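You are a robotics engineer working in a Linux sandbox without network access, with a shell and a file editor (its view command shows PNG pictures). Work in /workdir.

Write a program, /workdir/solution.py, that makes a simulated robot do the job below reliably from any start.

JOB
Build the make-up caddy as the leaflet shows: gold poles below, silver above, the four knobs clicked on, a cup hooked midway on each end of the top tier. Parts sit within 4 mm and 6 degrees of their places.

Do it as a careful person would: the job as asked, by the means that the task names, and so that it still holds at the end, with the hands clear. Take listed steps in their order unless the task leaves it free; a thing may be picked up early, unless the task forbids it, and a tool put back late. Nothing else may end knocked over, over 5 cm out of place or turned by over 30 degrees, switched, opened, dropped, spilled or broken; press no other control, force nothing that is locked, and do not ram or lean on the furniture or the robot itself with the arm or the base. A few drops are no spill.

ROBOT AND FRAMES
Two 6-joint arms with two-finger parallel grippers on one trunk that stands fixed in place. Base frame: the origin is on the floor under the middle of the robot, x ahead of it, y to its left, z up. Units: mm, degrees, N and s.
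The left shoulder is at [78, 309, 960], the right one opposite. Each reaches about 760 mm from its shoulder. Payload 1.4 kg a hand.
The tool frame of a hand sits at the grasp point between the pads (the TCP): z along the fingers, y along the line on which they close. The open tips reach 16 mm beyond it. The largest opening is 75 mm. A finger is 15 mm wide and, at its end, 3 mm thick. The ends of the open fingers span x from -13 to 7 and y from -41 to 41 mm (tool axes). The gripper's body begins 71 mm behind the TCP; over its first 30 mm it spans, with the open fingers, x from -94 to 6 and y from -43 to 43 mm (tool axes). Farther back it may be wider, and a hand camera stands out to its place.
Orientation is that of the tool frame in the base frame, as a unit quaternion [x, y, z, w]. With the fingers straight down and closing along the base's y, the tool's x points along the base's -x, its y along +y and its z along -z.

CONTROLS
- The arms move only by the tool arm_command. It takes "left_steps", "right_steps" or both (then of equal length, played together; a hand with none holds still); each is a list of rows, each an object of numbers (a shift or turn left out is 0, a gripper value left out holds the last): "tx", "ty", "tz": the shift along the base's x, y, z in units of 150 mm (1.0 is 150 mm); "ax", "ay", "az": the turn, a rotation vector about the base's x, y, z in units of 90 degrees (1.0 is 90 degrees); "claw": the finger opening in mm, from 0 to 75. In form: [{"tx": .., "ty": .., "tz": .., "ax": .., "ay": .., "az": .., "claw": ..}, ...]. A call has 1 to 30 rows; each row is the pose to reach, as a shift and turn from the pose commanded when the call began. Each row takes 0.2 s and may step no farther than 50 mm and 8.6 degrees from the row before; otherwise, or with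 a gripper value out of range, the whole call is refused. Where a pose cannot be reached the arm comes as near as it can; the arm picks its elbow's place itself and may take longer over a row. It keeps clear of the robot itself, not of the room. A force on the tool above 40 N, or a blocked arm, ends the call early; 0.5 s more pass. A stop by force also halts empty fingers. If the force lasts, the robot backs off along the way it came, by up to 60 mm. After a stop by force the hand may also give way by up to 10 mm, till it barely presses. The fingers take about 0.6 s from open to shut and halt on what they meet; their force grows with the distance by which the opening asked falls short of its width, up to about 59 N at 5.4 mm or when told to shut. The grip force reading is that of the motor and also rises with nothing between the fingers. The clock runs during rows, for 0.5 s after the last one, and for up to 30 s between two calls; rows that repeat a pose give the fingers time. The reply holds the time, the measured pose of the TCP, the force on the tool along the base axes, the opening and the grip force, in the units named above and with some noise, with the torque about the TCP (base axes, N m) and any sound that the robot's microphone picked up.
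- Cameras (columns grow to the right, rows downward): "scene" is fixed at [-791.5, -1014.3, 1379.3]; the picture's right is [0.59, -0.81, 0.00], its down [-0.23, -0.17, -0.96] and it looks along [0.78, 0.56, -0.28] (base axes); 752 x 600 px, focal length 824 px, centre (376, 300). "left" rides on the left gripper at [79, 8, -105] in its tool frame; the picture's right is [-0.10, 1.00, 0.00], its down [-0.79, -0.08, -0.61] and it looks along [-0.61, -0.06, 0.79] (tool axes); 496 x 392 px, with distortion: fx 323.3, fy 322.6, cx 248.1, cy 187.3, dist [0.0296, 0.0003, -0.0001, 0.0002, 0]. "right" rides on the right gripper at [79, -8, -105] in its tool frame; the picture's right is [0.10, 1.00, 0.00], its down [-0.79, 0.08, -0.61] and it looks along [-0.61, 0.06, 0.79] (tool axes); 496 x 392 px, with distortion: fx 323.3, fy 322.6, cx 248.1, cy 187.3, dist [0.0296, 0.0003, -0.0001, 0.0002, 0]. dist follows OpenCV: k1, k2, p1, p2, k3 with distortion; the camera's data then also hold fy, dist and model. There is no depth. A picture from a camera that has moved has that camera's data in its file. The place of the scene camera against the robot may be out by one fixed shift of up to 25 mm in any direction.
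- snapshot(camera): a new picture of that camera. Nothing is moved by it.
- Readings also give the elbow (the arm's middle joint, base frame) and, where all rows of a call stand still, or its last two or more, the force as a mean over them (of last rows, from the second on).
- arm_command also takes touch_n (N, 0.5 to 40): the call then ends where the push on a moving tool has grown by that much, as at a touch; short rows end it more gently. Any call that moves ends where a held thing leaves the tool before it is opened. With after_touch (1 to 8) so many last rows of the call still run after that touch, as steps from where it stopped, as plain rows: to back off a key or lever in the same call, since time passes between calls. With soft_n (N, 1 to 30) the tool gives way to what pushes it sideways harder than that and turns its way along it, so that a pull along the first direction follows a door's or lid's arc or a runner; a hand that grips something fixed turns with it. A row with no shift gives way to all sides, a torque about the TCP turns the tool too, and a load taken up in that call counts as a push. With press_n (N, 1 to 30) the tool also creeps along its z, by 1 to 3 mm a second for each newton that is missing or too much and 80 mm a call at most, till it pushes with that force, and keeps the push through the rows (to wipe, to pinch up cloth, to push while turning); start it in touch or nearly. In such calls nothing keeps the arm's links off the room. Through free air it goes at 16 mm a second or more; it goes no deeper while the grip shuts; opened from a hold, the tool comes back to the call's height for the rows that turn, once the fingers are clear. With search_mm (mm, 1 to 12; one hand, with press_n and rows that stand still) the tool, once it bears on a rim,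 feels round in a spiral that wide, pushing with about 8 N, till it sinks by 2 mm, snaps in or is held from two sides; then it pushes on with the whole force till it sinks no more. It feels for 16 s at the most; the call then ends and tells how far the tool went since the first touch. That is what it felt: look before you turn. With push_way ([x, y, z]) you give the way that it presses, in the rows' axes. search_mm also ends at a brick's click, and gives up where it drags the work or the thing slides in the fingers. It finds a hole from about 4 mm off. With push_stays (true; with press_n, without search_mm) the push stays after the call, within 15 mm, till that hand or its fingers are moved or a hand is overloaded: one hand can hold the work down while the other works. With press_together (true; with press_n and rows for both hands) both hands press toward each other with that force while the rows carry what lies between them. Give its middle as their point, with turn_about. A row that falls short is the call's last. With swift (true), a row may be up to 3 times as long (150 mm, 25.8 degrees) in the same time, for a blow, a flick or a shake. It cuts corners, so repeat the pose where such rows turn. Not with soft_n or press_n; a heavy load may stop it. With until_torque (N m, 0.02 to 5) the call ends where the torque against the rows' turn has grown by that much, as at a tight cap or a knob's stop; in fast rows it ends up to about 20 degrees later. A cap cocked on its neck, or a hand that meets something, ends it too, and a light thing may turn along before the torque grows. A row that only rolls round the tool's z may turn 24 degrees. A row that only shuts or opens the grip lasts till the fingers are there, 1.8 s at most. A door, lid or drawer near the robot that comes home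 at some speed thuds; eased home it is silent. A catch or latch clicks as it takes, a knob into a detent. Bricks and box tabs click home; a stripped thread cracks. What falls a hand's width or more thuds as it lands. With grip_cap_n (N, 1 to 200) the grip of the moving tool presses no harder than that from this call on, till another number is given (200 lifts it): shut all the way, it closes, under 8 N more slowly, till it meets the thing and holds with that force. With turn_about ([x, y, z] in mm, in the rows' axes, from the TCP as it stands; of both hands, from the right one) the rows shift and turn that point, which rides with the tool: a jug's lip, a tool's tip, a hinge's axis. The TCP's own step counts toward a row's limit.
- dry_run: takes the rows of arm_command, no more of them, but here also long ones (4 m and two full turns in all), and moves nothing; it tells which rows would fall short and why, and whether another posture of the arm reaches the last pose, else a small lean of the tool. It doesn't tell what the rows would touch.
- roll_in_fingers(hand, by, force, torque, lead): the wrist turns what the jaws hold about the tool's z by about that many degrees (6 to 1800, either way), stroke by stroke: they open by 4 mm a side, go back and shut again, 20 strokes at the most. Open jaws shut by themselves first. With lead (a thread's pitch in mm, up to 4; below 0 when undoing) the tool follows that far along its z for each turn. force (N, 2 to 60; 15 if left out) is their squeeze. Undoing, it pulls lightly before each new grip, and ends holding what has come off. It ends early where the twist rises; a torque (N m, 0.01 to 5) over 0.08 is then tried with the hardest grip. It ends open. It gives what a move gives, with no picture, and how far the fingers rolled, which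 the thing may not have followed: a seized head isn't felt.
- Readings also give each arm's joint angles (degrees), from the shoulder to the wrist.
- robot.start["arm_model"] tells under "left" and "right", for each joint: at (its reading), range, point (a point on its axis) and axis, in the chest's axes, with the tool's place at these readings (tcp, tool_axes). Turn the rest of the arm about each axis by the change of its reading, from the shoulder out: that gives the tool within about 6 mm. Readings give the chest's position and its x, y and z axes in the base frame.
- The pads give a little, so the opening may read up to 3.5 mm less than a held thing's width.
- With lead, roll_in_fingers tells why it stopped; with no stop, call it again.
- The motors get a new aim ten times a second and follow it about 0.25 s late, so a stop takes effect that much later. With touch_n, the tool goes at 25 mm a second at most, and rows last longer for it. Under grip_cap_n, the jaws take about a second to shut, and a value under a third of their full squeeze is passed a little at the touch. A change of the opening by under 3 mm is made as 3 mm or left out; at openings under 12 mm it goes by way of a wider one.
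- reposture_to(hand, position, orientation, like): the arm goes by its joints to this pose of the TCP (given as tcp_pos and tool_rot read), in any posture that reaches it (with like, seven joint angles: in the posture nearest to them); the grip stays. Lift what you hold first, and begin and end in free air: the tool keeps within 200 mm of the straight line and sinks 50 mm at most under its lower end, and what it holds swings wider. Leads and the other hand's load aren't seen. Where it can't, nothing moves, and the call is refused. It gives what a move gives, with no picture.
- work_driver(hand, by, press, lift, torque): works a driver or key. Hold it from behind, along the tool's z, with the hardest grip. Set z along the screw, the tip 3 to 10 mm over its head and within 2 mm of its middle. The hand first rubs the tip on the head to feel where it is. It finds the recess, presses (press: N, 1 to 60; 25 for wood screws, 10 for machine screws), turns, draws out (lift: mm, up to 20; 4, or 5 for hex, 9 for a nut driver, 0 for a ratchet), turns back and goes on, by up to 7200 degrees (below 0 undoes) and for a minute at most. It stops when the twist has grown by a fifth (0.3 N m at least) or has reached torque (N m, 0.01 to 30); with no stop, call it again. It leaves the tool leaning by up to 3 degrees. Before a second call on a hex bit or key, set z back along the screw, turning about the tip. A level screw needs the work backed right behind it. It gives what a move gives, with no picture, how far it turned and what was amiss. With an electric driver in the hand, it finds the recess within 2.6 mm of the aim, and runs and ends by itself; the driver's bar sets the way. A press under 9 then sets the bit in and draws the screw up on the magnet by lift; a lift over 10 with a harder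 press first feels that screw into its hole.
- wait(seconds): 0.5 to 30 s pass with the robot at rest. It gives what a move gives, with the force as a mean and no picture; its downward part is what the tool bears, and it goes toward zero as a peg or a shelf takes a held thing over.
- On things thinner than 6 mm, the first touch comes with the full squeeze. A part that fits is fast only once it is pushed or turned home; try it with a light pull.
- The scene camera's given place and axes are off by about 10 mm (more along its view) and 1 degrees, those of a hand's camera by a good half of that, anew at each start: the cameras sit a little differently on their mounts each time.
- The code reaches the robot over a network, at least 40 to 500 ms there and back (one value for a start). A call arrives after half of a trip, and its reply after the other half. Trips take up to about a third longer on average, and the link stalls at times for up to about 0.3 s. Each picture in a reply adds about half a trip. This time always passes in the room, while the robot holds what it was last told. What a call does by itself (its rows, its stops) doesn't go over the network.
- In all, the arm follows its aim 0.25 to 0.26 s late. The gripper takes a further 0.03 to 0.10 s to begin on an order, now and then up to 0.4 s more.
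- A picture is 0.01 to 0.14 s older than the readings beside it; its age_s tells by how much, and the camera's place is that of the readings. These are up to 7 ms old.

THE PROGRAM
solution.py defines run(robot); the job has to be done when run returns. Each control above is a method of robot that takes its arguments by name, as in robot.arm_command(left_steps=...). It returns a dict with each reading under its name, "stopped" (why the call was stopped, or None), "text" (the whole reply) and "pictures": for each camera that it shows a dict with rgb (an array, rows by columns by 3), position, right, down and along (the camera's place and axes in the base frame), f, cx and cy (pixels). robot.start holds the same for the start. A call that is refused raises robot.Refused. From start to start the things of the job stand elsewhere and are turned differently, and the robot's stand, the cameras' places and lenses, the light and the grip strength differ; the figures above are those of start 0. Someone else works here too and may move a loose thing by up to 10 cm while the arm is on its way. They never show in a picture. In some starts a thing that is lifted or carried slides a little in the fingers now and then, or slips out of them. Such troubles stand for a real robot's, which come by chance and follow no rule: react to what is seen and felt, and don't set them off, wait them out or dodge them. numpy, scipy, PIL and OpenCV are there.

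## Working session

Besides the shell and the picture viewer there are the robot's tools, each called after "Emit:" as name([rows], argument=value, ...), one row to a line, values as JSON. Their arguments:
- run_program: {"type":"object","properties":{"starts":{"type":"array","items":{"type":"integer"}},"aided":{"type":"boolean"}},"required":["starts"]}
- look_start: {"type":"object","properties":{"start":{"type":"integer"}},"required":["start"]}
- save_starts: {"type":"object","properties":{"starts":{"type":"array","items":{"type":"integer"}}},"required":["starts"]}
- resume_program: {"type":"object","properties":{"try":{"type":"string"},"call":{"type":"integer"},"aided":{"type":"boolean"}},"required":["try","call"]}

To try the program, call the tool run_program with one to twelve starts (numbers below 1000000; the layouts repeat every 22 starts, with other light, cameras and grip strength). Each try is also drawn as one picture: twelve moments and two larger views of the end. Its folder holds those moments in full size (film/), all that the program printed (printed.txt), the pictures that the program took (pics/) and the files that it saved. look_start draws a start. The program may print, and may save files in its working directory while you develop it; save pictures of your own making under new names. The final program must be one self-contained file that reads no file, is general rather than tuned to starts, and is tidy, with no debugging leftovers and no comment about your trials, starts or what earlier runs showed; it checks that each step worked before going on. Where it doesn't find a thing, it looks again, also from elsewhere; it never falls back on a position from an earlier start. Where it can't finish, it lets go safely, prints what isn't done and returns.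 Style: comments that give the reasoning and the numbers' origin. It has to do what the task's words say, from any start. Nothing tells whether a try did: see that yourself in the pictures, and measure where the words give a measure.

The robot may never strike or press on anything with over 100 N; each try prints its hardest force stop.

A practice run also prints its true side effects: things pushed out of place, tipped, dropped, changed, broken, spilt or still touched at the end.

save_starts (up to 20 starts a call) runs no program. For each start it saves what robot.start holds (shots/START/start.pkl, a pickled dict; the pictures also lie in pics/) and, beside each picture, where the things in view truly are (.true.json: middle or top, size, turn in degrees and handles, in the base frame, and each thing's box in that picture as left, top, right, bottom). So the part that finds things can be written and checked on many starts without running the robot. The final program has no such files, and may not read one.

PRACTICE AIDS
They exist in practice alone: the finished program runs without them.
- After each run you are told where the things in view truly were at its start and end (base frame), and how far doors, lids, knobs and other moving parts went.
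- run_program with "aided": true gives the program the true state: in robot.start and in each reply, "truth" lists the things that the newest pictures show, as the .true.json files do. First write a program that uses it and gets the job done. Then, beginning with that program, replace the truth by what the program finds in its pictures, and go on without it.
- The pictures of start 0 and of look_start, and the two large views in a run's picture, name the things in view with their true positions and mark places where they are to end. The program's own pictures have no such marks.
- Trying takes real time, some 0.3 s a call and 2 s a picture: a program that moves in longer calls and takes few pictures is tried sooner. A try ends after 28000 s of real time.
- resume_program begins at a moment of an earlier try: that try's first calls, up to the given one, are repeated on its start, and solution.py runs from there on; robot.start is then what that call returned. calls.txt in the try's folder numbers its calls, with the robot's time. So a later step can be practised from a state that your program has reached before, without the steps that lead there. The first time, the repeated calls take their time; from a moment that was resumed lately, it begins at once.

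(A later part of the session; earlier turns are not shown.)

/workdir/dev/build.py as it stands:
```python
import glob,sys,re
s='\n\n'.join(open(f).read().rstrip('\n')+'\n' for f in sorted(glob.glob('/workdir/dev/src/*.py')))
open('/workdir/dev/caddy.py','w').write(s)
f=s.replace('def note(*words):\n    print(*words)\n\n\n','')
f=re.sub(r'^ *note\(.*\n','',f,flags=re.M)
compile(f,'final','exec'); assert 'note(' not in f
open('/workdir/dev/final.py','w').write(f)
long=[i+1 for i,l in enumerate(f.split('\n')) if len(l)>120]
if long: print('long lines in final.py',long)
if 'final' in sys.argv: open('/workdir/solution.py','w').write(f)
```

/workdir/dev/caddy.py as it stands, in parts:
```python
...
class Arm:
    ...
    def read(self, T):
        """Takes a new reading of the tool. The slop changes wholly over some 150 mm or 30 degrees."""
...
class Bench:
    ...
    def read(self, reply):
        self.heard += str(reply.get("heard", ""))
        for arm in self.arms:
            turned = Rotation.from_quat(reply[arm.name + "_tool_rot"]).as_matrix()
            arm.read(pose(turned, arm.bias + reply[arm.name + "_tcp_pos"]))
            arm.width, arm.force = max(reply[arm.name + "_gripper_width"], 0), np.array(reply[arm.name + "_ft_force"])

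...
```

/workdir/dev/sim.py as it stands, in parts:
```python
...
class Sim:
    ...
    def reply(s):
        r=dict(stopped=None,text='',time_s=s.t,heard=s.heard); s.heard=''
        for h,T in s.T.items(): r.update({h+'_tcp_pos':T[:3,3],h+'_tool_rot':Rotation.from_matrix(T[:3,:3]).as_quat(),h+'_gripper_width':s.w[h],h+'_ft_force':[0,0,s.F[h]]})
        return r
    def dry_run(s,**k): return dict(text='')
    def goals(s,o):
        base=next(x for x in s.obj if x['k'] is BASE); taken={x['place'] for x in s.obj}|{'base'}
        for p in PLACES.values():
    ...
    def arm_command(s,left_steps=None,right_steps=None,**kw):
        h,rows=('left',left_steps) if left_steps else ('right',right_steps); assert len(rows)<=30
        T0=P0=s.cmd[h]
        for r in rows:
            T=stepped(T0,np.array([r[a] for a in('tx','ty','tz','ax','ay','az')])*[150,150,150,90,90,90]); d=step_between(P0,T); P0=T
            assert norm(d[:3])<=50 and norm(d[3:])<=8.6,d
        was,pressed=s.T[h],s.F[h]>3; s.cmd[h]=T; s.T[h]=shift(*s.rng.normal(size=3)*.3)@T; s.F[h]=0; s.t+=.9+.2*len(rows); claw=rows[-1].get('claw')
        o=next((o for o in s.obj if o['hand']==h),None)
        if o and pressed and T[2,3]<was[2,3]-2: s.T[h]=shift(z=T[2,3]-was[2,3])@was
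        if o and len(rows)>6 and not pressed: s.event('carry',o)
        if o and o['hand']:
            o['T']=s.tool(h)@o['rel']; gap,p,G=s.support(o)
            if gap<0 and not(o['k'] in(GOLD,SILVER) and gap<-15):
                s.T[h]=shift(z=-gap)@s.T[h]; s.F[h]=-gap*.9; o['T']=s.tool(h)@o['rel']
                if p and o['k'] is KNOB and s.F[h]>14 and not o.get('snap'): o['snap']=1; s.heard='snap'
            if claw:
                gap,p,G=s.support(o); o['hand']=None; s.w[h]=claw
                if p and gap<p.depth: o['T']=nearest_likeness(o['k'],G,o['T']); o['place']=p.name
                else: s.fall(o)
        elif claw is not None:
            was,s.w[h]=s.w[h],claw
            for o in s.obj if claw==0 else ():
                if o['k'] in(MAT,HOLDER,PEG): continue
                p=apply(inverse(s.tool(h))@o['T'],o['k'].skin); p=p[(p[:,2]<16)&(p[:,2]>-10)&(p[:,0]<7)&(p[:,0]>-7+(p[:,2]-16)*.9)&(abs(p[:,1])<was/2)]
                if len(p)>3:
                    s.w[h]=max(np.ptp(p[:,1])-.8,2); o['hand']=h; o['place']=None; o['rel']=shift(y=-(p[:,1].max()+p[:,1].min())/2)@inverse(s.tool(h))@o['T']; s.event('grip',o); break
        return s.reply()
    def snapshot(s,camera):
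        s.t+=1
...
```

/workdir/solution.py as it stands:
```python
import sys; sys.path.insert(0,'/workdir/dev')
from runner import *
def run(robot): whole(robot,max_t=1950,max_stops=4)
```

```bash
cd /workdir/dev; python3 - <<'EOF'
s=open('sim.py').read()
s=s.replace("def dry_run(s,**k): return dict(text='')","""def dry_run(s,**k):
        one=len(next(iter(k.values())))==1 and max(s.F.values())>3; s.count['dry']+=one
        return dict(text='would meet' if one and 'meet@x' in s.faults and s.count['dry']==1 else '')""")
s=s.replace("""        return s.reply()
    def snapshot""","""        r=s.reply()
        if 'meet@x' in s.faults and s.count['dry'] in(2,4) and s.F[h]>(9 if s.count['dry']==2 else 14): r['text']='would meet'
        return r
    def snapshot""")
open('sim.py','w').write(s)
EOF
(timeout 1200 python3 sim.py 3 meet@x > ../tmp/sim3.out 2>&1 &); cat src/30_filter.py src/40_vision.py
```

```text
# -------------------------------------------------------------------------- the Kalman filter

def spread(along, about):
    """A covariance from the standard deviations along and about x, y and z (one number for all three)."""
    return np.diag(np.r_[np.broadcast_to(along, 3), np.broadcast_to(about, 3)] ** 2.0)


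class Belief:
    """The joint covariance of all uncertain poses, each with six numbers in its own frame."""

    def __init__(self):
        self.guesses, self.P = [], np.zeros((0, 0))

    def saved(self):
        return [guess.T for guess in self.guesses], self.P.copy()

    def restore(self, saved):
        for guess, T in zip(self.guesses, saved[0]):
            guess.T = T
        self.P = saved[1].copy()

    def forget_from(self, count):
        del self.guesses[count:]
        self.P = self.P[:6 * count, :6 * count].copy()

    def follow(self, chain):
        """The pose at the end of a chain of poses and guesses, and how the state twists it."""
        T, J = np.eye(4), np.zeros((6, len(self.P)))
        for link in chain:
            if isinstance(link, Guess):
                T = T @ link.T
                J[:, link.slot] = adjoint(T)
            else:
                T = T @ link
        return T, J


class Guess:
    """An uncertain pose."""

    def __init__(self, belief, T, covariance):
        self.belief, self.slot = belief, slice(len(belief.P), len(belief.P) + 6)
        belief.guesses.append(self)
        belief.P = np.pad(belief.P, (0, 6))
        self.reset(T, covariance)

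    def reset(self, T, covariance):
        self.fade(0)
        self.T = T
        self.loosen(covariance)

    def fade(self, share):
        self.belief.P[self.slot] *= share
        self.belief.P[:, self.slot] *= share

    def loosen(self, covariance):
        self.belief.P[self.slot, self.slot] += covariance


def end_of(chain):
    T = np.eye(4)
    for link in chain:
        T = T @ (link.T if isinstance(link, Guess) else link)
    return T


class Thing:
    """A part, posed in the frame of what carries it: the mat, a hand or another part."""

    def __init__(self, belief, kind, parent, T, covariance):
        self.kind, self.parent, self.guess = kind, parent, Guess(belief, T, covariance)
        self.seated = False         # whether it is home in its parent, so that they move as one

    def chain(self):
        return (self.parent.chain() if self.parent else []) + [self.guess]

    @property
    def T(self):
        return end_of(self.chain())

    @property
    def middle(self):
        return apply(self.T, self.kind.shape.middle)

    def doubt(self, along, about, frame=None):
        """A covariance along and about a frame's axes; by default the base's axes through the middle."""
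        to_own = adjoint(inverse(self.T) @ (shift(*self.middle) if frame is None else frame))
        return to_own @ spread(along, about) @ to_own.T

    def loosen(self, *doubt):
        self.guess.loosen(self.doubt(*doubt))

    def put(self, parent, T, *doubt):
        """Starts anew at T, carried by this parent."""
        self.parent = parent
        self.guess.reset(inverse(parent.T) @ T, spread(0, 0))
        self.loosen(*doubt)

    def root(self):
        """What moves when this thing is pushed. A cup slides along the wall that it hangs on."""
        return self.parent.root() if self.seated and self.kind is not CUP else self

    def rides_on(self, other):
        return self is other or self.parent is other or (
            isinstance(self.parent, Thing) and self.parent.rides_on(other))
# ------------------------------------------------------------------------------------- pictures

class View:
    """A hand camera's picture, with the chain that poses the camera and what the arms hide in it."""

    def __init__(self, picture, balance, chain, blocks):
        self.chain = chain
        self.height, self.width = picture["rgb"].shape[:2]
        self.f, self.c = np.array([picture["f"], picture["fy"]]), np.array([picture["cx"], picture["cy"]])
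        self.k1 = picture["dist"][0]
        self.rgb = picture["rgb"] * balance
        self.soft, self.chroma = cv2.GaussianBlur(self.rgb, (0, 0), 0.8), chroma(self.rgb)
        self.free_depth = np.full((self.height, self.width), 1e4, np.float32)
        to_camera = inverse(self.T)
        for corners in (apply(to_camera, block) for block in blocks):
            if norm(corners.mean(0)) > 35:          # not this camera's own housing
                self.cover(corners)
        # Their own edges must not be taken for a part's, so the arms hide 3 px more all round.
        self.free_depth = cv2.erode(self.free_depth, np.ones((7, 7), np.uint8))

    @property
    def T(self):
        return end_of(self.chain)

    def cover(self, corners):
        a, b = np.array(list(itertools.combinations(corners, 2))).transpose(1, 0, 2)
        cloud = np.concatenate([a + t * (b - a) for t in np.linspace(0, 1, 9)])
        cloud = cloud[cloud[:, Z] > 8]
        if len(cloud) > 2:
            mask = np.zeros(self.free_depth.shape, np.uint8)
            cv2.fillConvexPoly(mask, cv2.convexHull(self.pixels(cloud).round().astype(np.int32)), 1)
            self.free_depth[mask > 0] = np.minimum(self.free_depth[mask > 0], cloud[:, Z].min())

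    def pixels(self, seen):
        """Where points in the camera's frame show. Of the distortion only k1 amounts to anything."""
        xy = seen[..., :2] / np.maximum(seen[..., 2:], 1)
        return self.c + self.f * xy * (1 + self.k1 * np.minimum((xy * xy).sum(-1, keepdims=True), 1.5))

    def rays(self, pixels):
        xy = (pixels - self.c) / self.f
        return np.c_[xy / (1 + self.k1 * (xy * xy).sum(-1, keepdims=True)), np.ones(len(xy))]

    def shows(self, pixels, depth):
        column, row = np.moveaxis(pixels.round().astype(int), -1, 0)
        inside = (column > 3) & (row > 3) & (column < self.width - 4) & (row < self.height - 4) & (depth > 20)
        return inside & (depth < self.free_depth[row * inside, column * inside])


def sample(image, pixels):
    pixels = pixels.astype(np.float32)
    return cv2.remap(image, pixels[..., 0], pixels[..., 1], cv2.INTER_LINEAR, borderMode=cv2.BORDER_REPLICATE)


def chroma(rgb):
    """Red and blue against green, as logarithms: shade does not change them."""
    soft = cv2.GaussianBlur(rgb, (0, 0), 1.0) + 8
    return np.log(soft[..., 0] / soft[..., 1]), np.log(soft[..., 2] / soft[..., 1])


def white_balance(pictures):
    """Gains that take out a camera's colour cast: the bright, nearly grey pixels are table and wall."""
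    rgb = np.concatenate([picture["rgb"] for picture in pictures]).astype(np.float32)
    (red, blue), light = chroma(rgb), rgb.mean(2)
    grey = (light > np.percentile(light, 60)) & (light < 250) & (abs(red) < 0.25) & (abs(blue) < 0.3)
    return np.exp(np.float32([-np.median(red[grey]), 0, -np.median(blue[grey]) - 0.05]))


# -------------------------------------------------------------- matching outlines to pictures

CLEAR = 0.08        # a step of this share of the light is a sure edge
CHANCE = 0.35       # the share of a misplaced outline that still meets some edge


def front_triangles(shape, seen_pose):
    faces = shape.faces[shape.facing(inverse(seen_pose)[:3, 3])]
    return apply(seen_pose, shape.points)[np.r_[faces[:, [0, 1, 2]], faces[:, [0, 2, 3]]]]


def behind(triangles, points):
    """Which points lie over 1 mm behind one of the triangles; all in the camera's frame."""
    a, b, c = triangles.transpose(1, 0, 2)
    rays, inside = points.astype(np.float32), True
    for p, q in ((a, b), (b, c), (c, a)):
        inside = inside & (rays @ cross(p, q).T.astype(np.float32) < 0)
    i, j = np.nonzero(inside)
    normal = cross(b[j] - a[j], c[j] - a[j])
    share = (normal * a[j]).sum(1) / (normal * points[i]).sum(1)
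    hidden = np.zeros(len(points), bool)
    hidden[i[(1 - share) * norm(points[i]) > 1]] = True
    return hidden


class Sighting:
    """The edge points that one thing should show in one view, and the edges found near them."""

    def __init__(self, view, thing, seen_pose, own_triangles, other_triangles):
        self.view, self.thing, shape = view, thing, thing.kind.shape
        front = shape.facing(inverse(seen_pose)[:3, 3])
        start, end, face, other_face, shows_as = shape.edges.T
        rim = front[face] != front[other_face]
        corners = apply(seen_pose, shape.points)
        used = np.flatnonzero(rim | ((shows_as > 0) & front[face]))
        # One point every 3 px or so; the long outlines need fewer.
        a, b = corners[start[used]], corners[end[used]]
        depth = np.maximum((a[:, Z] + b[:, Z]) / 2, shape.radius)
        length = np.minimum(norm(view.pixels(a) - view.pixels(b)), norm(a - b) * view.f[0] / depth)
        marks = np.arange(1.5, length.sum(), np.clip(shape.radius / 25, 3, 6))
        k = np.searchsorted(np.cumsum(length), marks)
        points = a[k] + ((np.cumsum(length)[k] - marks) / length[k])[:, None] * (b - a)[k]
        pixels, edge = view.pixels(points), used[k]
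        along = unit(view.pixels(points + 0.5 * unit(b - a)[k]) - pixels)
        across = np.c_[-along[:, 1], along[:, 0]]
        outward = across * np.where(front[face[edge]], 1, -1)[:, None]
        keep = view.shows(pixels, points[:, Z])
        keep[keep] = ~behind(np.concatenate([own_triangles, *other_triangles]), points[keep])
        outline = keep & rim[edge]
        outline[outline] = ~behind(own_triangles, 3000 * view.rays((pixels + 2 * outward)[outline]))
        keep &= outline | (shows_as[edge] > 0)
        self.points = apply(inverse(seen_pose), points[keep])
        self.pixels, self.depth = pixels[keep], points[keep, Z]
        self.normals = np.where(outline[:, None], outward, across)[keep]
        self.shows_as = np.where(outline, OUTLINE, shows_as[edge])[keep]

    def strength(self, rise, level, shows_as):
        """How much the rises in colour along the normals look like the expected edges, as a share of the light."""
        brighter = rise.mean(2)
        strength = np.sqrt(brighter ** 2 + 2 * ((rise - brighter[..., None]) ** 2).sum(2))
        strength[shows_as == BORE] = brighter[shows_as == BORE]
        outline, colour = shows_as == OUTLINE, self.thing.kind.colour
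        tints = ((rgb[outline] @ colour) / (rgb[outline].mean(2) + 3) for rgb in (level - rise / 2, level + rise / 2))
        if colour is GOLDEN:        # metal is nearly black at its rim, so its tint counts rather than its light
            inside, outside = tints
            strength[outline] *= np.clip((inside - outside) / 0.4, 0.2, 1)
        elif colour:
            strength[outline] = -rise[outline] @ colour
        if colour is GREEN:         # the table's edge runs along the mat's, but there is no green inside it
            inside, _ = tints
            strength[outline] *= np.clip(inside / 0.3, 0.1, 1)
        return strength / (level.mean(2) + 25)

    def votes(self, motions):
        """For each motion of the thing, how many more of its points then lie near edges than by chance."""
        every = len(self.points) // 40 + 1
        seen = apply(inverse(self.view.T) @ motions @ self.thing.T, self.points[::every]).swapaxes(0, 1)
        pixels, normals = self.view.pixels(seen), self.normals[::every, None]
        before, after = (sample(self.view.soft, pixels + k * normals) for k in (-1.5, 1.5))
        clear = np.clip(self.strength(after - before, (after + before) / 2, self.shows_as[::every]) / CLEAR, 0, 1)
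        return every * ((clear - CHANCE) * self.view.shows(pixels, seen[..., Z])).sum(0)

    def search(self, reach):
        """Finds for each point the likeliest edge within `reach` px along its normal."""
        half = int(max(2, reach / 2.5))                 # the filter's half width, in half pixels
        offsets = np.arange(-2 * math.ceil(reach) - half - 2, 2 * math.ceil(reach) + half + 3) / 2
        line = self.pixels[:, None] + offsets[:, None] * self.normals[:, None]
        along = (self.normals[:, ::-1] * [-1.2, 1.2])[:, None]
        profile = sum(sample(self.view.rgb, line + k * along) for k in (-1, 0, 1)) / 3
        sums = np.cumsum(np.pad(profile, ((0, 0), (1, 0), (0, 0))), 1)
        before = sums[:, half:-half - 1] - sums[:, :-2 * half - 1]
        after = sums[:, 2 * half + 1:] - sums[:, half + 1:-half]
        offsets, line = offsets[half:-half], line[:, half:-half]
        strength = self.strength((after - before) / half, profile[:, half:-half], self.shows_as)
        left, middle, right = strength[:, :-2], strength[:, 1:-1], strength[:, 2:]
        peak = (middle >= left) & (middle > right) & (middle > 0.018)       # above the grain
        peak &= self.view.shows(line[:, 1:-1], self.depth[:, None])
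        merit = peak * np.minimum(middle, 0.15) * np.exp(-0.5 * (offsets[1:-1] / (0.6 * reach)) ** 2)
        best = np.arange(len(merit)), merit.argmax(1)
        curve = np.minimum(left[best] - 2 * middle[best] + right[best], -1e-9)
        offset = offsets[1:-1][best[1]] + np.clip(0.25 * (left[best] - right[best]) / curve, -0.5, 0.5)
        self.found = self.pixels + offset[:, None] * self.normals
        self.weights = peak[best] * np.minimum(middle[best] / CLEAR, 1)
        self.reach = reach

    def geometry(self, belief):
        """The points in the camera's frame, their pixels' slopes by a twist of the thing, and its slope."""
        (camera, J_camera), (T, J_thing) = belief.follow(self.view.chain), belief.follow(self.thing.chain())
        seen_pose = inverse(camera) @ T
        seen = apply(seen_pose, self.points)
        scaled = self.normals * self.view.f / seen[:, Z:]
        slope = np.c_[scaled, -(scaled * seen[:, :Z]).sum(1) / seen[:, Z]] @ seen_pose[:3, :3]
        slope = np.c_[slope, np.radians(cross(self.points, slope))]
        return seen, slope, adjoint(inverse(T)) @ (J_thing - J_camera)

    def doubt(self, belief):
        """By how many pixels the points may be off (one standard deviation)."""
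        _, slope, J = self.geometry(belief)
        return np.sqrt(np.percentile(((slope @ (J @ belief.P @ J.T)) * slope).sum(1), 80) + 1e-9)

    def evidence(self, belief, tolerance):
        """The normal equations that this sighting adds. Points beyond the tolerance fade out."""
        seen, slope, J = self.geometry(belief)
        miss = ((self.view.pixels(seen) - self.found) * self.normals).sum(1)
        self.hits = (abs(miss) < 1.0) * np.minimum(2 * self.weights, 1)
        weights = self.weights / (1 + (miss / tolerance) ** 2) ** 2 / tolerance ** 2
        # Neighbouring points share their errors, so no sighting counts as more than 40 of them.
        weights *= min(1, 40 / (self.weights.sum() + 1e-9))
        # Blur makes outlines swell or shrink by some 0.25 px; that is solved for and dropped.
        slope = np.c_[slope, self.shows_as == OUTLINE]
        H, g = slope.T @ (slope * weights[:, None]), slope.T @ (weights * miss)
        swell = H[:6, 6] / (H[6, 6] + 0.25 ** -2)
        return J.T @ (H[:6, :6] - np.outer(swell, H[6, :6])) @ J, J.T @ (g[:6] - swell * g[6])


def sightings(view, things, wanted):
    """The sightings of the wanted things; `things` maps all that may hide them to their poses."""
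    order, seen_poses = list(things), inverse(view.T) @ np.array(list(things.values()))
    middles = np.array([apply(T, thing.kind.shape.middle) for thing, T in zip(order, seen_poses)])
    sizes = np.arcsin(np.minimum(1, [thing.kind.shape.radius for thing in order] / norm(middles)))
    triangles = functools.cache(lambda k: front_triangles(order[k].kind.shape, seen_poses[k]))
    found = []
    for k in np.flatnonzero(np.arccos(unit(middles)[:, Z]) - sizes < 0.8):      # half the picture's diagonal
        if order[k] in wanted:
            near = np.flatnonzero(np.arccos(unit(middles) @ unit(middles[k])) < sizes + sizes[k])
            others = [triangles(j) for j in near if j != k and order[j].kind is not MAT]
            found.append(Sighting(view, order[k], seen_poses[k], triangles(k), others))
    return [s for s in found if len(s.points) >= 6]


def fit(belief, views, things, wanted, widest=30, means=None):
    """An iterated Kalman update by the outlines of the wanted things. The search for edges begins as
    wide as the doubt asks and narrows to 2 px. It starts from the guesses as they stand, even if the
    prior has other `means`. Gives the last sightings."""
    means, size = means or belief.saved()[0], len(belief.P)
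    change = np.concatenate([untwist(inverse(T) @ guess.T) for guess, T in zip(belief.guesses, means)])
    limit, doubts = widest / 0.7, {}
    while True:
        poses = {thing: thing.T for thing in things}
        seen = [s for view in views for s in sightings(view, poses, wanted)]
        for s in seen:
            if (s.view, s.thing) not in doubts:
                doubts[s.view, s.thing] = 2 + 2.5 * s.doubt(belief)
        if not seen:
            return seen
        last = limit == 2
        limit = max(2, min(limit * 0.7, max(doubts.values())))
        for s in seen:
            s.search(min(limit, doubts[s.view, s.thing]))
        for narrowing in (1.0, 0.6, 0.4):
            H, g = map(sum, zip(*(s.evidence(belief, max(0.8, narrowing * s.reach)) for s in seen)))
            gain = np.eye(size) + belief.P @ H
            change = np.linalg.solve(gain, belief.P @ (H @ change - g))
            for guess, T in zip(belief.guesses, means):
                guess.T = T @ twist(change[guess.slot])
        if last:
            P = np.linalg.solve(gain, belief.P)
            belief.P = (P + P.T) / 2
            return seen


def agreement(seen, *things):
    """The share of the things' edge points that lie on edges, and how many points there are."""
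    hits = np.concatenate([[]] + [s.hits for s in seen if s.thing in things])
    return hits.sum() / max(len(hits), 1), len(hits)
```

```bash
cd /workdir/dev; cat src/50_finding.py
```

```text
# ------------------------------------------------------------------------------- finding parts

CELL = 2.0          # the overhead maps' mm per cell
CUBE_TURNS = np.array([pose(R, (0, 0, 0)) for R in Rotation.create_group("O").as_matrix()])


def colour_mask(view, colour):
    """Where the picture has a kind's colour. The limits lie midway between the kit's colours."""
    red, blue = view.chroma
    if colour is PINK:
        return (red > 0.2) & (blue > -0.07)
    if colour is GOLDEN:
        return (red > -0.15) & (blue < -0.5)
    return (red < -0.12) & (blue < -0.09)


def silhouette(view, thing):
    mask = np.zeros((view.height, view.width), np.uint8)
    seen = apply(inverse(view.T) @ thing.T, thing.kind.shape.points)
    if (seen[:, Z] > 20).sum() > 2:
        cv2.fillConvexPoly(mask, cv2.convexHull(view.pixels(seen[seen[:, Z] > 20]).round().astype(np.int32)), 1)
    return mask


def grown(mask, pixels):
    return cv2.dilate(mask, cv2.getStructuringElement(cv2.MORPH_ELLIPSE, (2 * pixels + 1,) * 2))


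def explained(view, kind, known):
    """Where the picture shows known things that could pass for this kind. A silver pole mirrors them all."""
    alike = [thing for thing in known if thing.kind.colour is kind.colour or kind is SILVER and thing.kind is not MAT]
    return grown(np.max([np.zeros_like(view.free_depth, np.uint8), *(silhouette(view, t) for t in alike)], 0), 3)


def standing_poles(views, cells, known):
    """A silver pole that stands leaves hardly a trace in any one level. So this gives for each cell of
    the floor how many more edges than by chance lie along the sides that a pole would show there."""
    total, count = 0, 0
    for view in views:
        to_camera, mask = inverse(view.T), explained(view, SILVER, known)
        across = unit(cross(view.T[:3, 3] - cells, np.eye(3)[Z]))
        for z, side in itertools.product(range(10, int(SILVER_TIP), 15), (1, -1)):
            radius = POLE_RADIUS if z < SILVER_SHOULDER else PIN_RADIUS
            seen = [apply(to_camera, cells + side * (radius + k) * across + [0, 0, z]) for k in (-1.5, 1.5)]
            pixels = [view.pixels(points) for points in seen]
            inside, outside = (sample(view.soft, p) for p in pixels)
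            strength = norm(inside - outside) / math.sqrt(3) / ((inside + outside).mean(-1) / 2 + 25)
            valid = view.shows(pixels[0], seen[0][..., Z]) & (sample(mask, pixels[0]) == 0)
            total, count = total + (np.minimum(strength / CLEAR, 1) - CHANCE) * valid, count + valid
    return total / (count + 20)


def overhead(views, kind, cells, known):
    """What the views show at these cells of a level plane, as a mean over the views. What really lies
    in the plane adds up; the rest smears out. For a coloured kind it is the share of views that show
    the colour. For the others it is the edges, as complex numbers that turn twice as fast as they do."""
    total, count = 0, 0
    for view in views:
        seen = apply(inverse(view.T), cells)
        pixels = view.pixels(seen)
        valid = view.shows(pixels, seen[..., Z]) & (sample(explained(view, kind, known), pixels) == 0)
        if kind.colour:
            value = sample(colour_mask(view, kind.colour).astype(np.float32), pixels)
        else:
            down, across = np.gradient(np.log(sample(view.rgb.mean(2), pixels) + 20))
            slope = down + 1j * across
            value = slope ** 2 / (abs(slope) ** 2 + 0.03 ** 2)
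        total, count = total + value * valid, count + valid
    return total / (count + 0.5)


def template(kind, T):
    """What `overhead` gives for a part at pose T above the origin."""
    half = int((kind.shape.radius + 14) / CELL)
    inside = np.zeros((2 * half + 1,) * 2, np.uint8)
    cells = apply(T, kind.shape.points)[:, [Y, X]] / CELL + half
    cv2.fillConvexPoly(inside, cv2.convexHull((cells * 16).astype(np.int32)), 1, shift=4)
    if kind.colour:
        ring = cv2.dilate(inside, np.ones((11, 11))) - cv2.dilate(inside, np.ones((3, 3)))
        return inside / inside.sum() - ring / ring.sum()
    down, across = np.gradient(cv2.GaussianBlur(inside.astype(float), (0, 0), 1.2))
    edges = (down + 1j * across) ** 2
    return edges / abs(edges).sum()


def resting_poses(kind):
    """The ways a part can rest on a level top, with its middle above the origin."""
    turns = [np.eye(4)]
    if kind in (GOLD, SILVER):
        turns.append(turn(Y, 90))
    if kind is KNOB:        # on its ball and the end of its stem
        turns.insert(0, turn(Y, 90 - math.degrees(math.asin((BALL_RADIUS - STEM_RADIUS) / BALL_HEIGHT))))
    if kind is CUP:
        turns += [turn(Y, -90), turn(X, 90), turn(X, -90), turn(Y, math.degrees(math.atan2(LIP_END, HOOK_X - CUP_X)))]
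    poses = []
    for T in turns:
        x, y, _ = apply(T, kind.shape.middle)
        poses.append(shift(-x, -y, 0 if kind is BASE else -apply(T, kind.shape.points)[:, Z].min()) @ T)
    return poses


def correlate(image, kernel):
    parts = (np.real, np.imag) if np.iscomplexobj(image) else (np.real,)
    return sum(cv2.filter2D(part(image).astype(np.float32), -1, part(kernel).astype(np.float32),
                            borderType=cv2.BORDER_CONSTANT) for part in parts)


def rough_poses(views, kind, area, floor, known, count):
    """Yields so many of the likeliest places of a part that rests on this floor, within the box round
    the area's points. Each comes as a list of poses to try."""
    xs, ys = (np.arange(area[:, axis].min(), area[:, axis].max(), CELL) for axis in (X, Y))
    rests, yaws = resting_poses(kind), np.arange(0, 180, 4 if kind in (BASE, TIER) else 10)
    cells = np.stack(np.meshgrid(xs, ys, [floor], indexing="ij"), -1)[:, :, 0]
    scores, best_yaws, maps = [], [], {}
    for rest in rests:
        heights = apply(rest, kind.shape.points)[:, Z]
        level = 8 * round((heights.max() if kind is TIER else (heights.min() + heights.max()) / 2) / 8)
        if level not in maps:
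            maps[level] = overhead(views, kind, cells + [0, 0, level], known) ** (3 if kind.colour else 1)
        by_yaw = np.array([correlate(maps[level], template(kind, turn(Z, yaw) @ rest)) for yaw in yaws])
        scores.append(by_yaw.max(0))
        best_yaws.append(yaws[by_yaw.argmax(0)])
    if kind is SILVER:
        scores[0] = standing_poles(views, cells + [0, 0, 2], known)
    # The maps tell little of which way round a small part lies; the outlines decide that.
    spins = range(0, 360, {CUP: 45, KNOB: 90, GOLD: 180, SILVER: 180}.get(kind, 360))
    best, gap = np.max(scores, 0), int(0.8 * kind.shape.radius / CELL)
    for _ in range(count):
        i, j = np.unravel_index(best.argmax(), best.shape)
        if best[i, j] < 0.05:
            return
        yield [shift(xs[i], ys[j], floor) @ turn(Z, yaw[i, j] + spin) @ rest
               for rest, score, yaw in zip(rests, scores, best_yaws) if score[i, j] > 0.6 * best[i, j]
               for spin in spins]
        best[max(i - gap, 0):i + gap + 1, max(j - gap, 0):j + gap + 1] = 0


def colour_agreement(views, thing, others, credit=0):
    """How well a thing's silhouette and the patch of its colour overlap, other things apart. Where
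    those leave little to judge by, it tends to the credit."""
    others = [other for other in others if other.kind in (BASE, CUP, KNOB, GOLD, SILVER)
              and norm(other.middle - thing.middle) < 130 + other.kind.shape.radius]
    shared = total = 0
    for view in views:
        inside = silhouette(view, thing)
        counted = (grown(inside, 6) > 0) & (view.free_depth > norm(thing.middle - view.T[:3, 3]))
        if not counted.any():
            continue
        for other in others:
            counted &= grown(silhouette(view, other), 2) == 0
        if credit:
            unjudged = 0.3 * inside[~counted].sum()
            shared, total = shared + credit * unjudged, total + unjudged
        coloured, inside = colour_mask(view, thing.kind.colour or GREEN)[counted], inside[counted] > 0
        if thing.kind.colour:
            shared, total = shared + (coloured & inside).sum(), total + (coloured | inside).sum()
        else:
            shared, total = shared + (~coloured & inside).sum(), total + inside.sum()
    return shared / max(total, 1) if thing.kind is not SILVER else 1      # silver mirrors the mat


def match(views, kind, T, known, covariance):
    """Fits a part from pose T on, with the cameras held nearly fixed. Gives (merit from 0 to 1, pose)."""
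    belief, middle, views = Belief(), shift(*kind.shape.middle), [copy.copy(view) for view in views]
    for view in views:
        view.chain = [view.T, Guess(belief, np.eye(4), spread(0.6, 0.1))]
    pivot = Thing(belief, kind, None, shift(*(T @ middle)[:3, 3]), covariance)
    thing = Thing(belief, kind, pivot, inverse(pivot.T) @ T, spread(0, 0))
    seen = fit(belief, views, known + [thing], [thing])
    share, count = agreement(seen, thing)
    if kind is SILVER and seen:
        # Any two long edges fit its sides, but they do so 20 mm farther on as well. A pole loses 0.12 or more there.
        here, *farther = sum(s.votes(shift(*np.outer(thing.T[:3, Z], (0, -20, 20)))) for s in seen) / count
        share *= np.interp(here - max(farther), (0, 0.12), (0.4, 1))
    for other in known:         # two things cannot be in one place, though a small one can lie in a tray
        sizes = kind.shape.radius, other.kind.shape.radius
        apart = min(0.6 * min(sizes), 70 if kind in (BASE, TIER) else 20)
        if sizes[1] < 1.5 * sizes[0] and norm(thing.middle - other.middle) < apart:
            return 0, thing.T
    return share * count / (count + (30 if kind is SILVER else 10)) * colour_agreement(views, thing, known), thing.T


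def best_match(views, kind, poses, known, covariance):
    """Tries all the poses on the four nearest views that show the place, and the best two on eight.
    A cup is nearly a cube, so its best pose is also tried in all the ways that a cube can be turned."""
    def distance(view):
        seen = apply(inverse(view.T) @ poses[0], kind.shape.middle)
        return norm(seen) + 1000 * (not view.shows(view.pixels(seen), seen[Z]))

    def ranked(starts, count, earlier=()):
        results = [*earlier, *(match(views[:count], kind, T, known, covariance) for T in starts)]
        return sorted(results, key=lambda result: -result[0])

    views, middle = sorted(views, key=distance), shift(*kind.shape.middle)
    results = ranked(poses, 4)
    if kind is CUP and results[0][0] > 0.25:
        results = ranked(results[0][1] @ middle @ CUBE_TURNS @ inverse(middle), 4, results)
    return ranked([T for _, T in results[:2]], 8)[0]


def rough_mat(views):
    """The mat lies about square to the robot; this finds the place that covers the most green."""
    xs, ys = np.arange(100, 1000, 10.0), np.arange(-800, 800, 10.0)
    cells = np.stack(np.meshgrid(xs, ys, [MAT_TOP], indexing="ij"), -1)[:, :, 0]
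    green = np.minimum(overhead(views, MAT, cells, []), 0.6).astype(np.float32)
    covered = cv2.boxFilter(green, -1, (int(MAT_Y / 5) + 1, int(MAT_X / 5) + 1), borderType=cv2.BORDER_CONSTANT)
    i, j = np.unravel_index(covered.argmax(), covered.shape)
    return shift(xs[i], ys[j], MAT_TOP) if covered.max() > 0.15 else None
```

```bash
cd /workdir; for i in $(seq 1 56); do if [ -s tmp/sim3.out ] && grep -q placed tmp/sim3.out; then break; fi; sleep 10; done; cat tmp/sim3.out; grep -E "TROUBLE|done|eased.*snap|Traceback" tmp/sim_3/log.txt | tail -22 | cut -c1-140
```

```text
filled 17 {} t 1312
placed 16 held []
217 311 done gold pole 2 cpu 83.80 rss 374
261 368 done gold pole 3 cpu 94.98 rss 374
312 442 done gold pole 4 cpu 103.97 rss 374
357 500 done lower tier cpu 116.13 rss 374
400 555 done silver pole 1 cpu 125.96 rss 374
454 630 done silver pole 2 cpu 162.18 rss 374
498 694 done silver pole 3 cpu 173.70 rss 374
542 752 done silver pole 4 cpu 184.37 rss 374
585 809 done upper tier cpu 193.73 rss 374
626 869   eased [-0.7 -0.3 1.1 0.0 0.0 -0.0] [0.0 0.0 0.0] True snap
631 874 done knob 1 cpu 202.37 rss 374
673 934   eased [0.3 0.4 1.8 0.0 0.0 -0.0] [0.0 0.0 0.0] True snap
678 939 done knob 2 cpu 212.38 rss 374
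717 991   eased [-0.5 0.2 0.1 -0.0 -0.0 0.0] [0.0 0.0 0.0] True snap
722 996 done knob 3 cpu 222.15 rss 374
787 1084   eased [0.3 0.0 0.7 0.0 -0.0 0.0] [0.0 0.0 0.0] True snap
792 1089 done knob 4 cpu 235.03 rss 374
890 1222 done cup 1 cpu 252.59 rss 374
932 1279 done cup 2 cpu 261.83 rss 374
948 1302 done inspection cpu 268.51 rss 374
951 1306 done leaving cpu 268.55 rss 374
954 1312 done leaving cpu 268.60 rss 374
```

```bash
cd /workdir; cp solution.py tmp/solution_devstub.py; python3 dev/build.py final; python3 -c "import ast;ast.parse(open('solution.py').read())"; grep -n -E "open\(|pickle|note\(|truth|/workdir" solution.py; cp solution.py tmp/final_v1.py; cp -r dev/src tmp/src_final_v1; pgrep -af sim.py; free -m; df -h /workdir | tail -1
```

```text
               total        used        free      shared  buff/cache   available
Mem:            3984         436        3298          13         544        3548
Swap:              0           0           0
/dev/vda        252G   31G   51G  38% /
```

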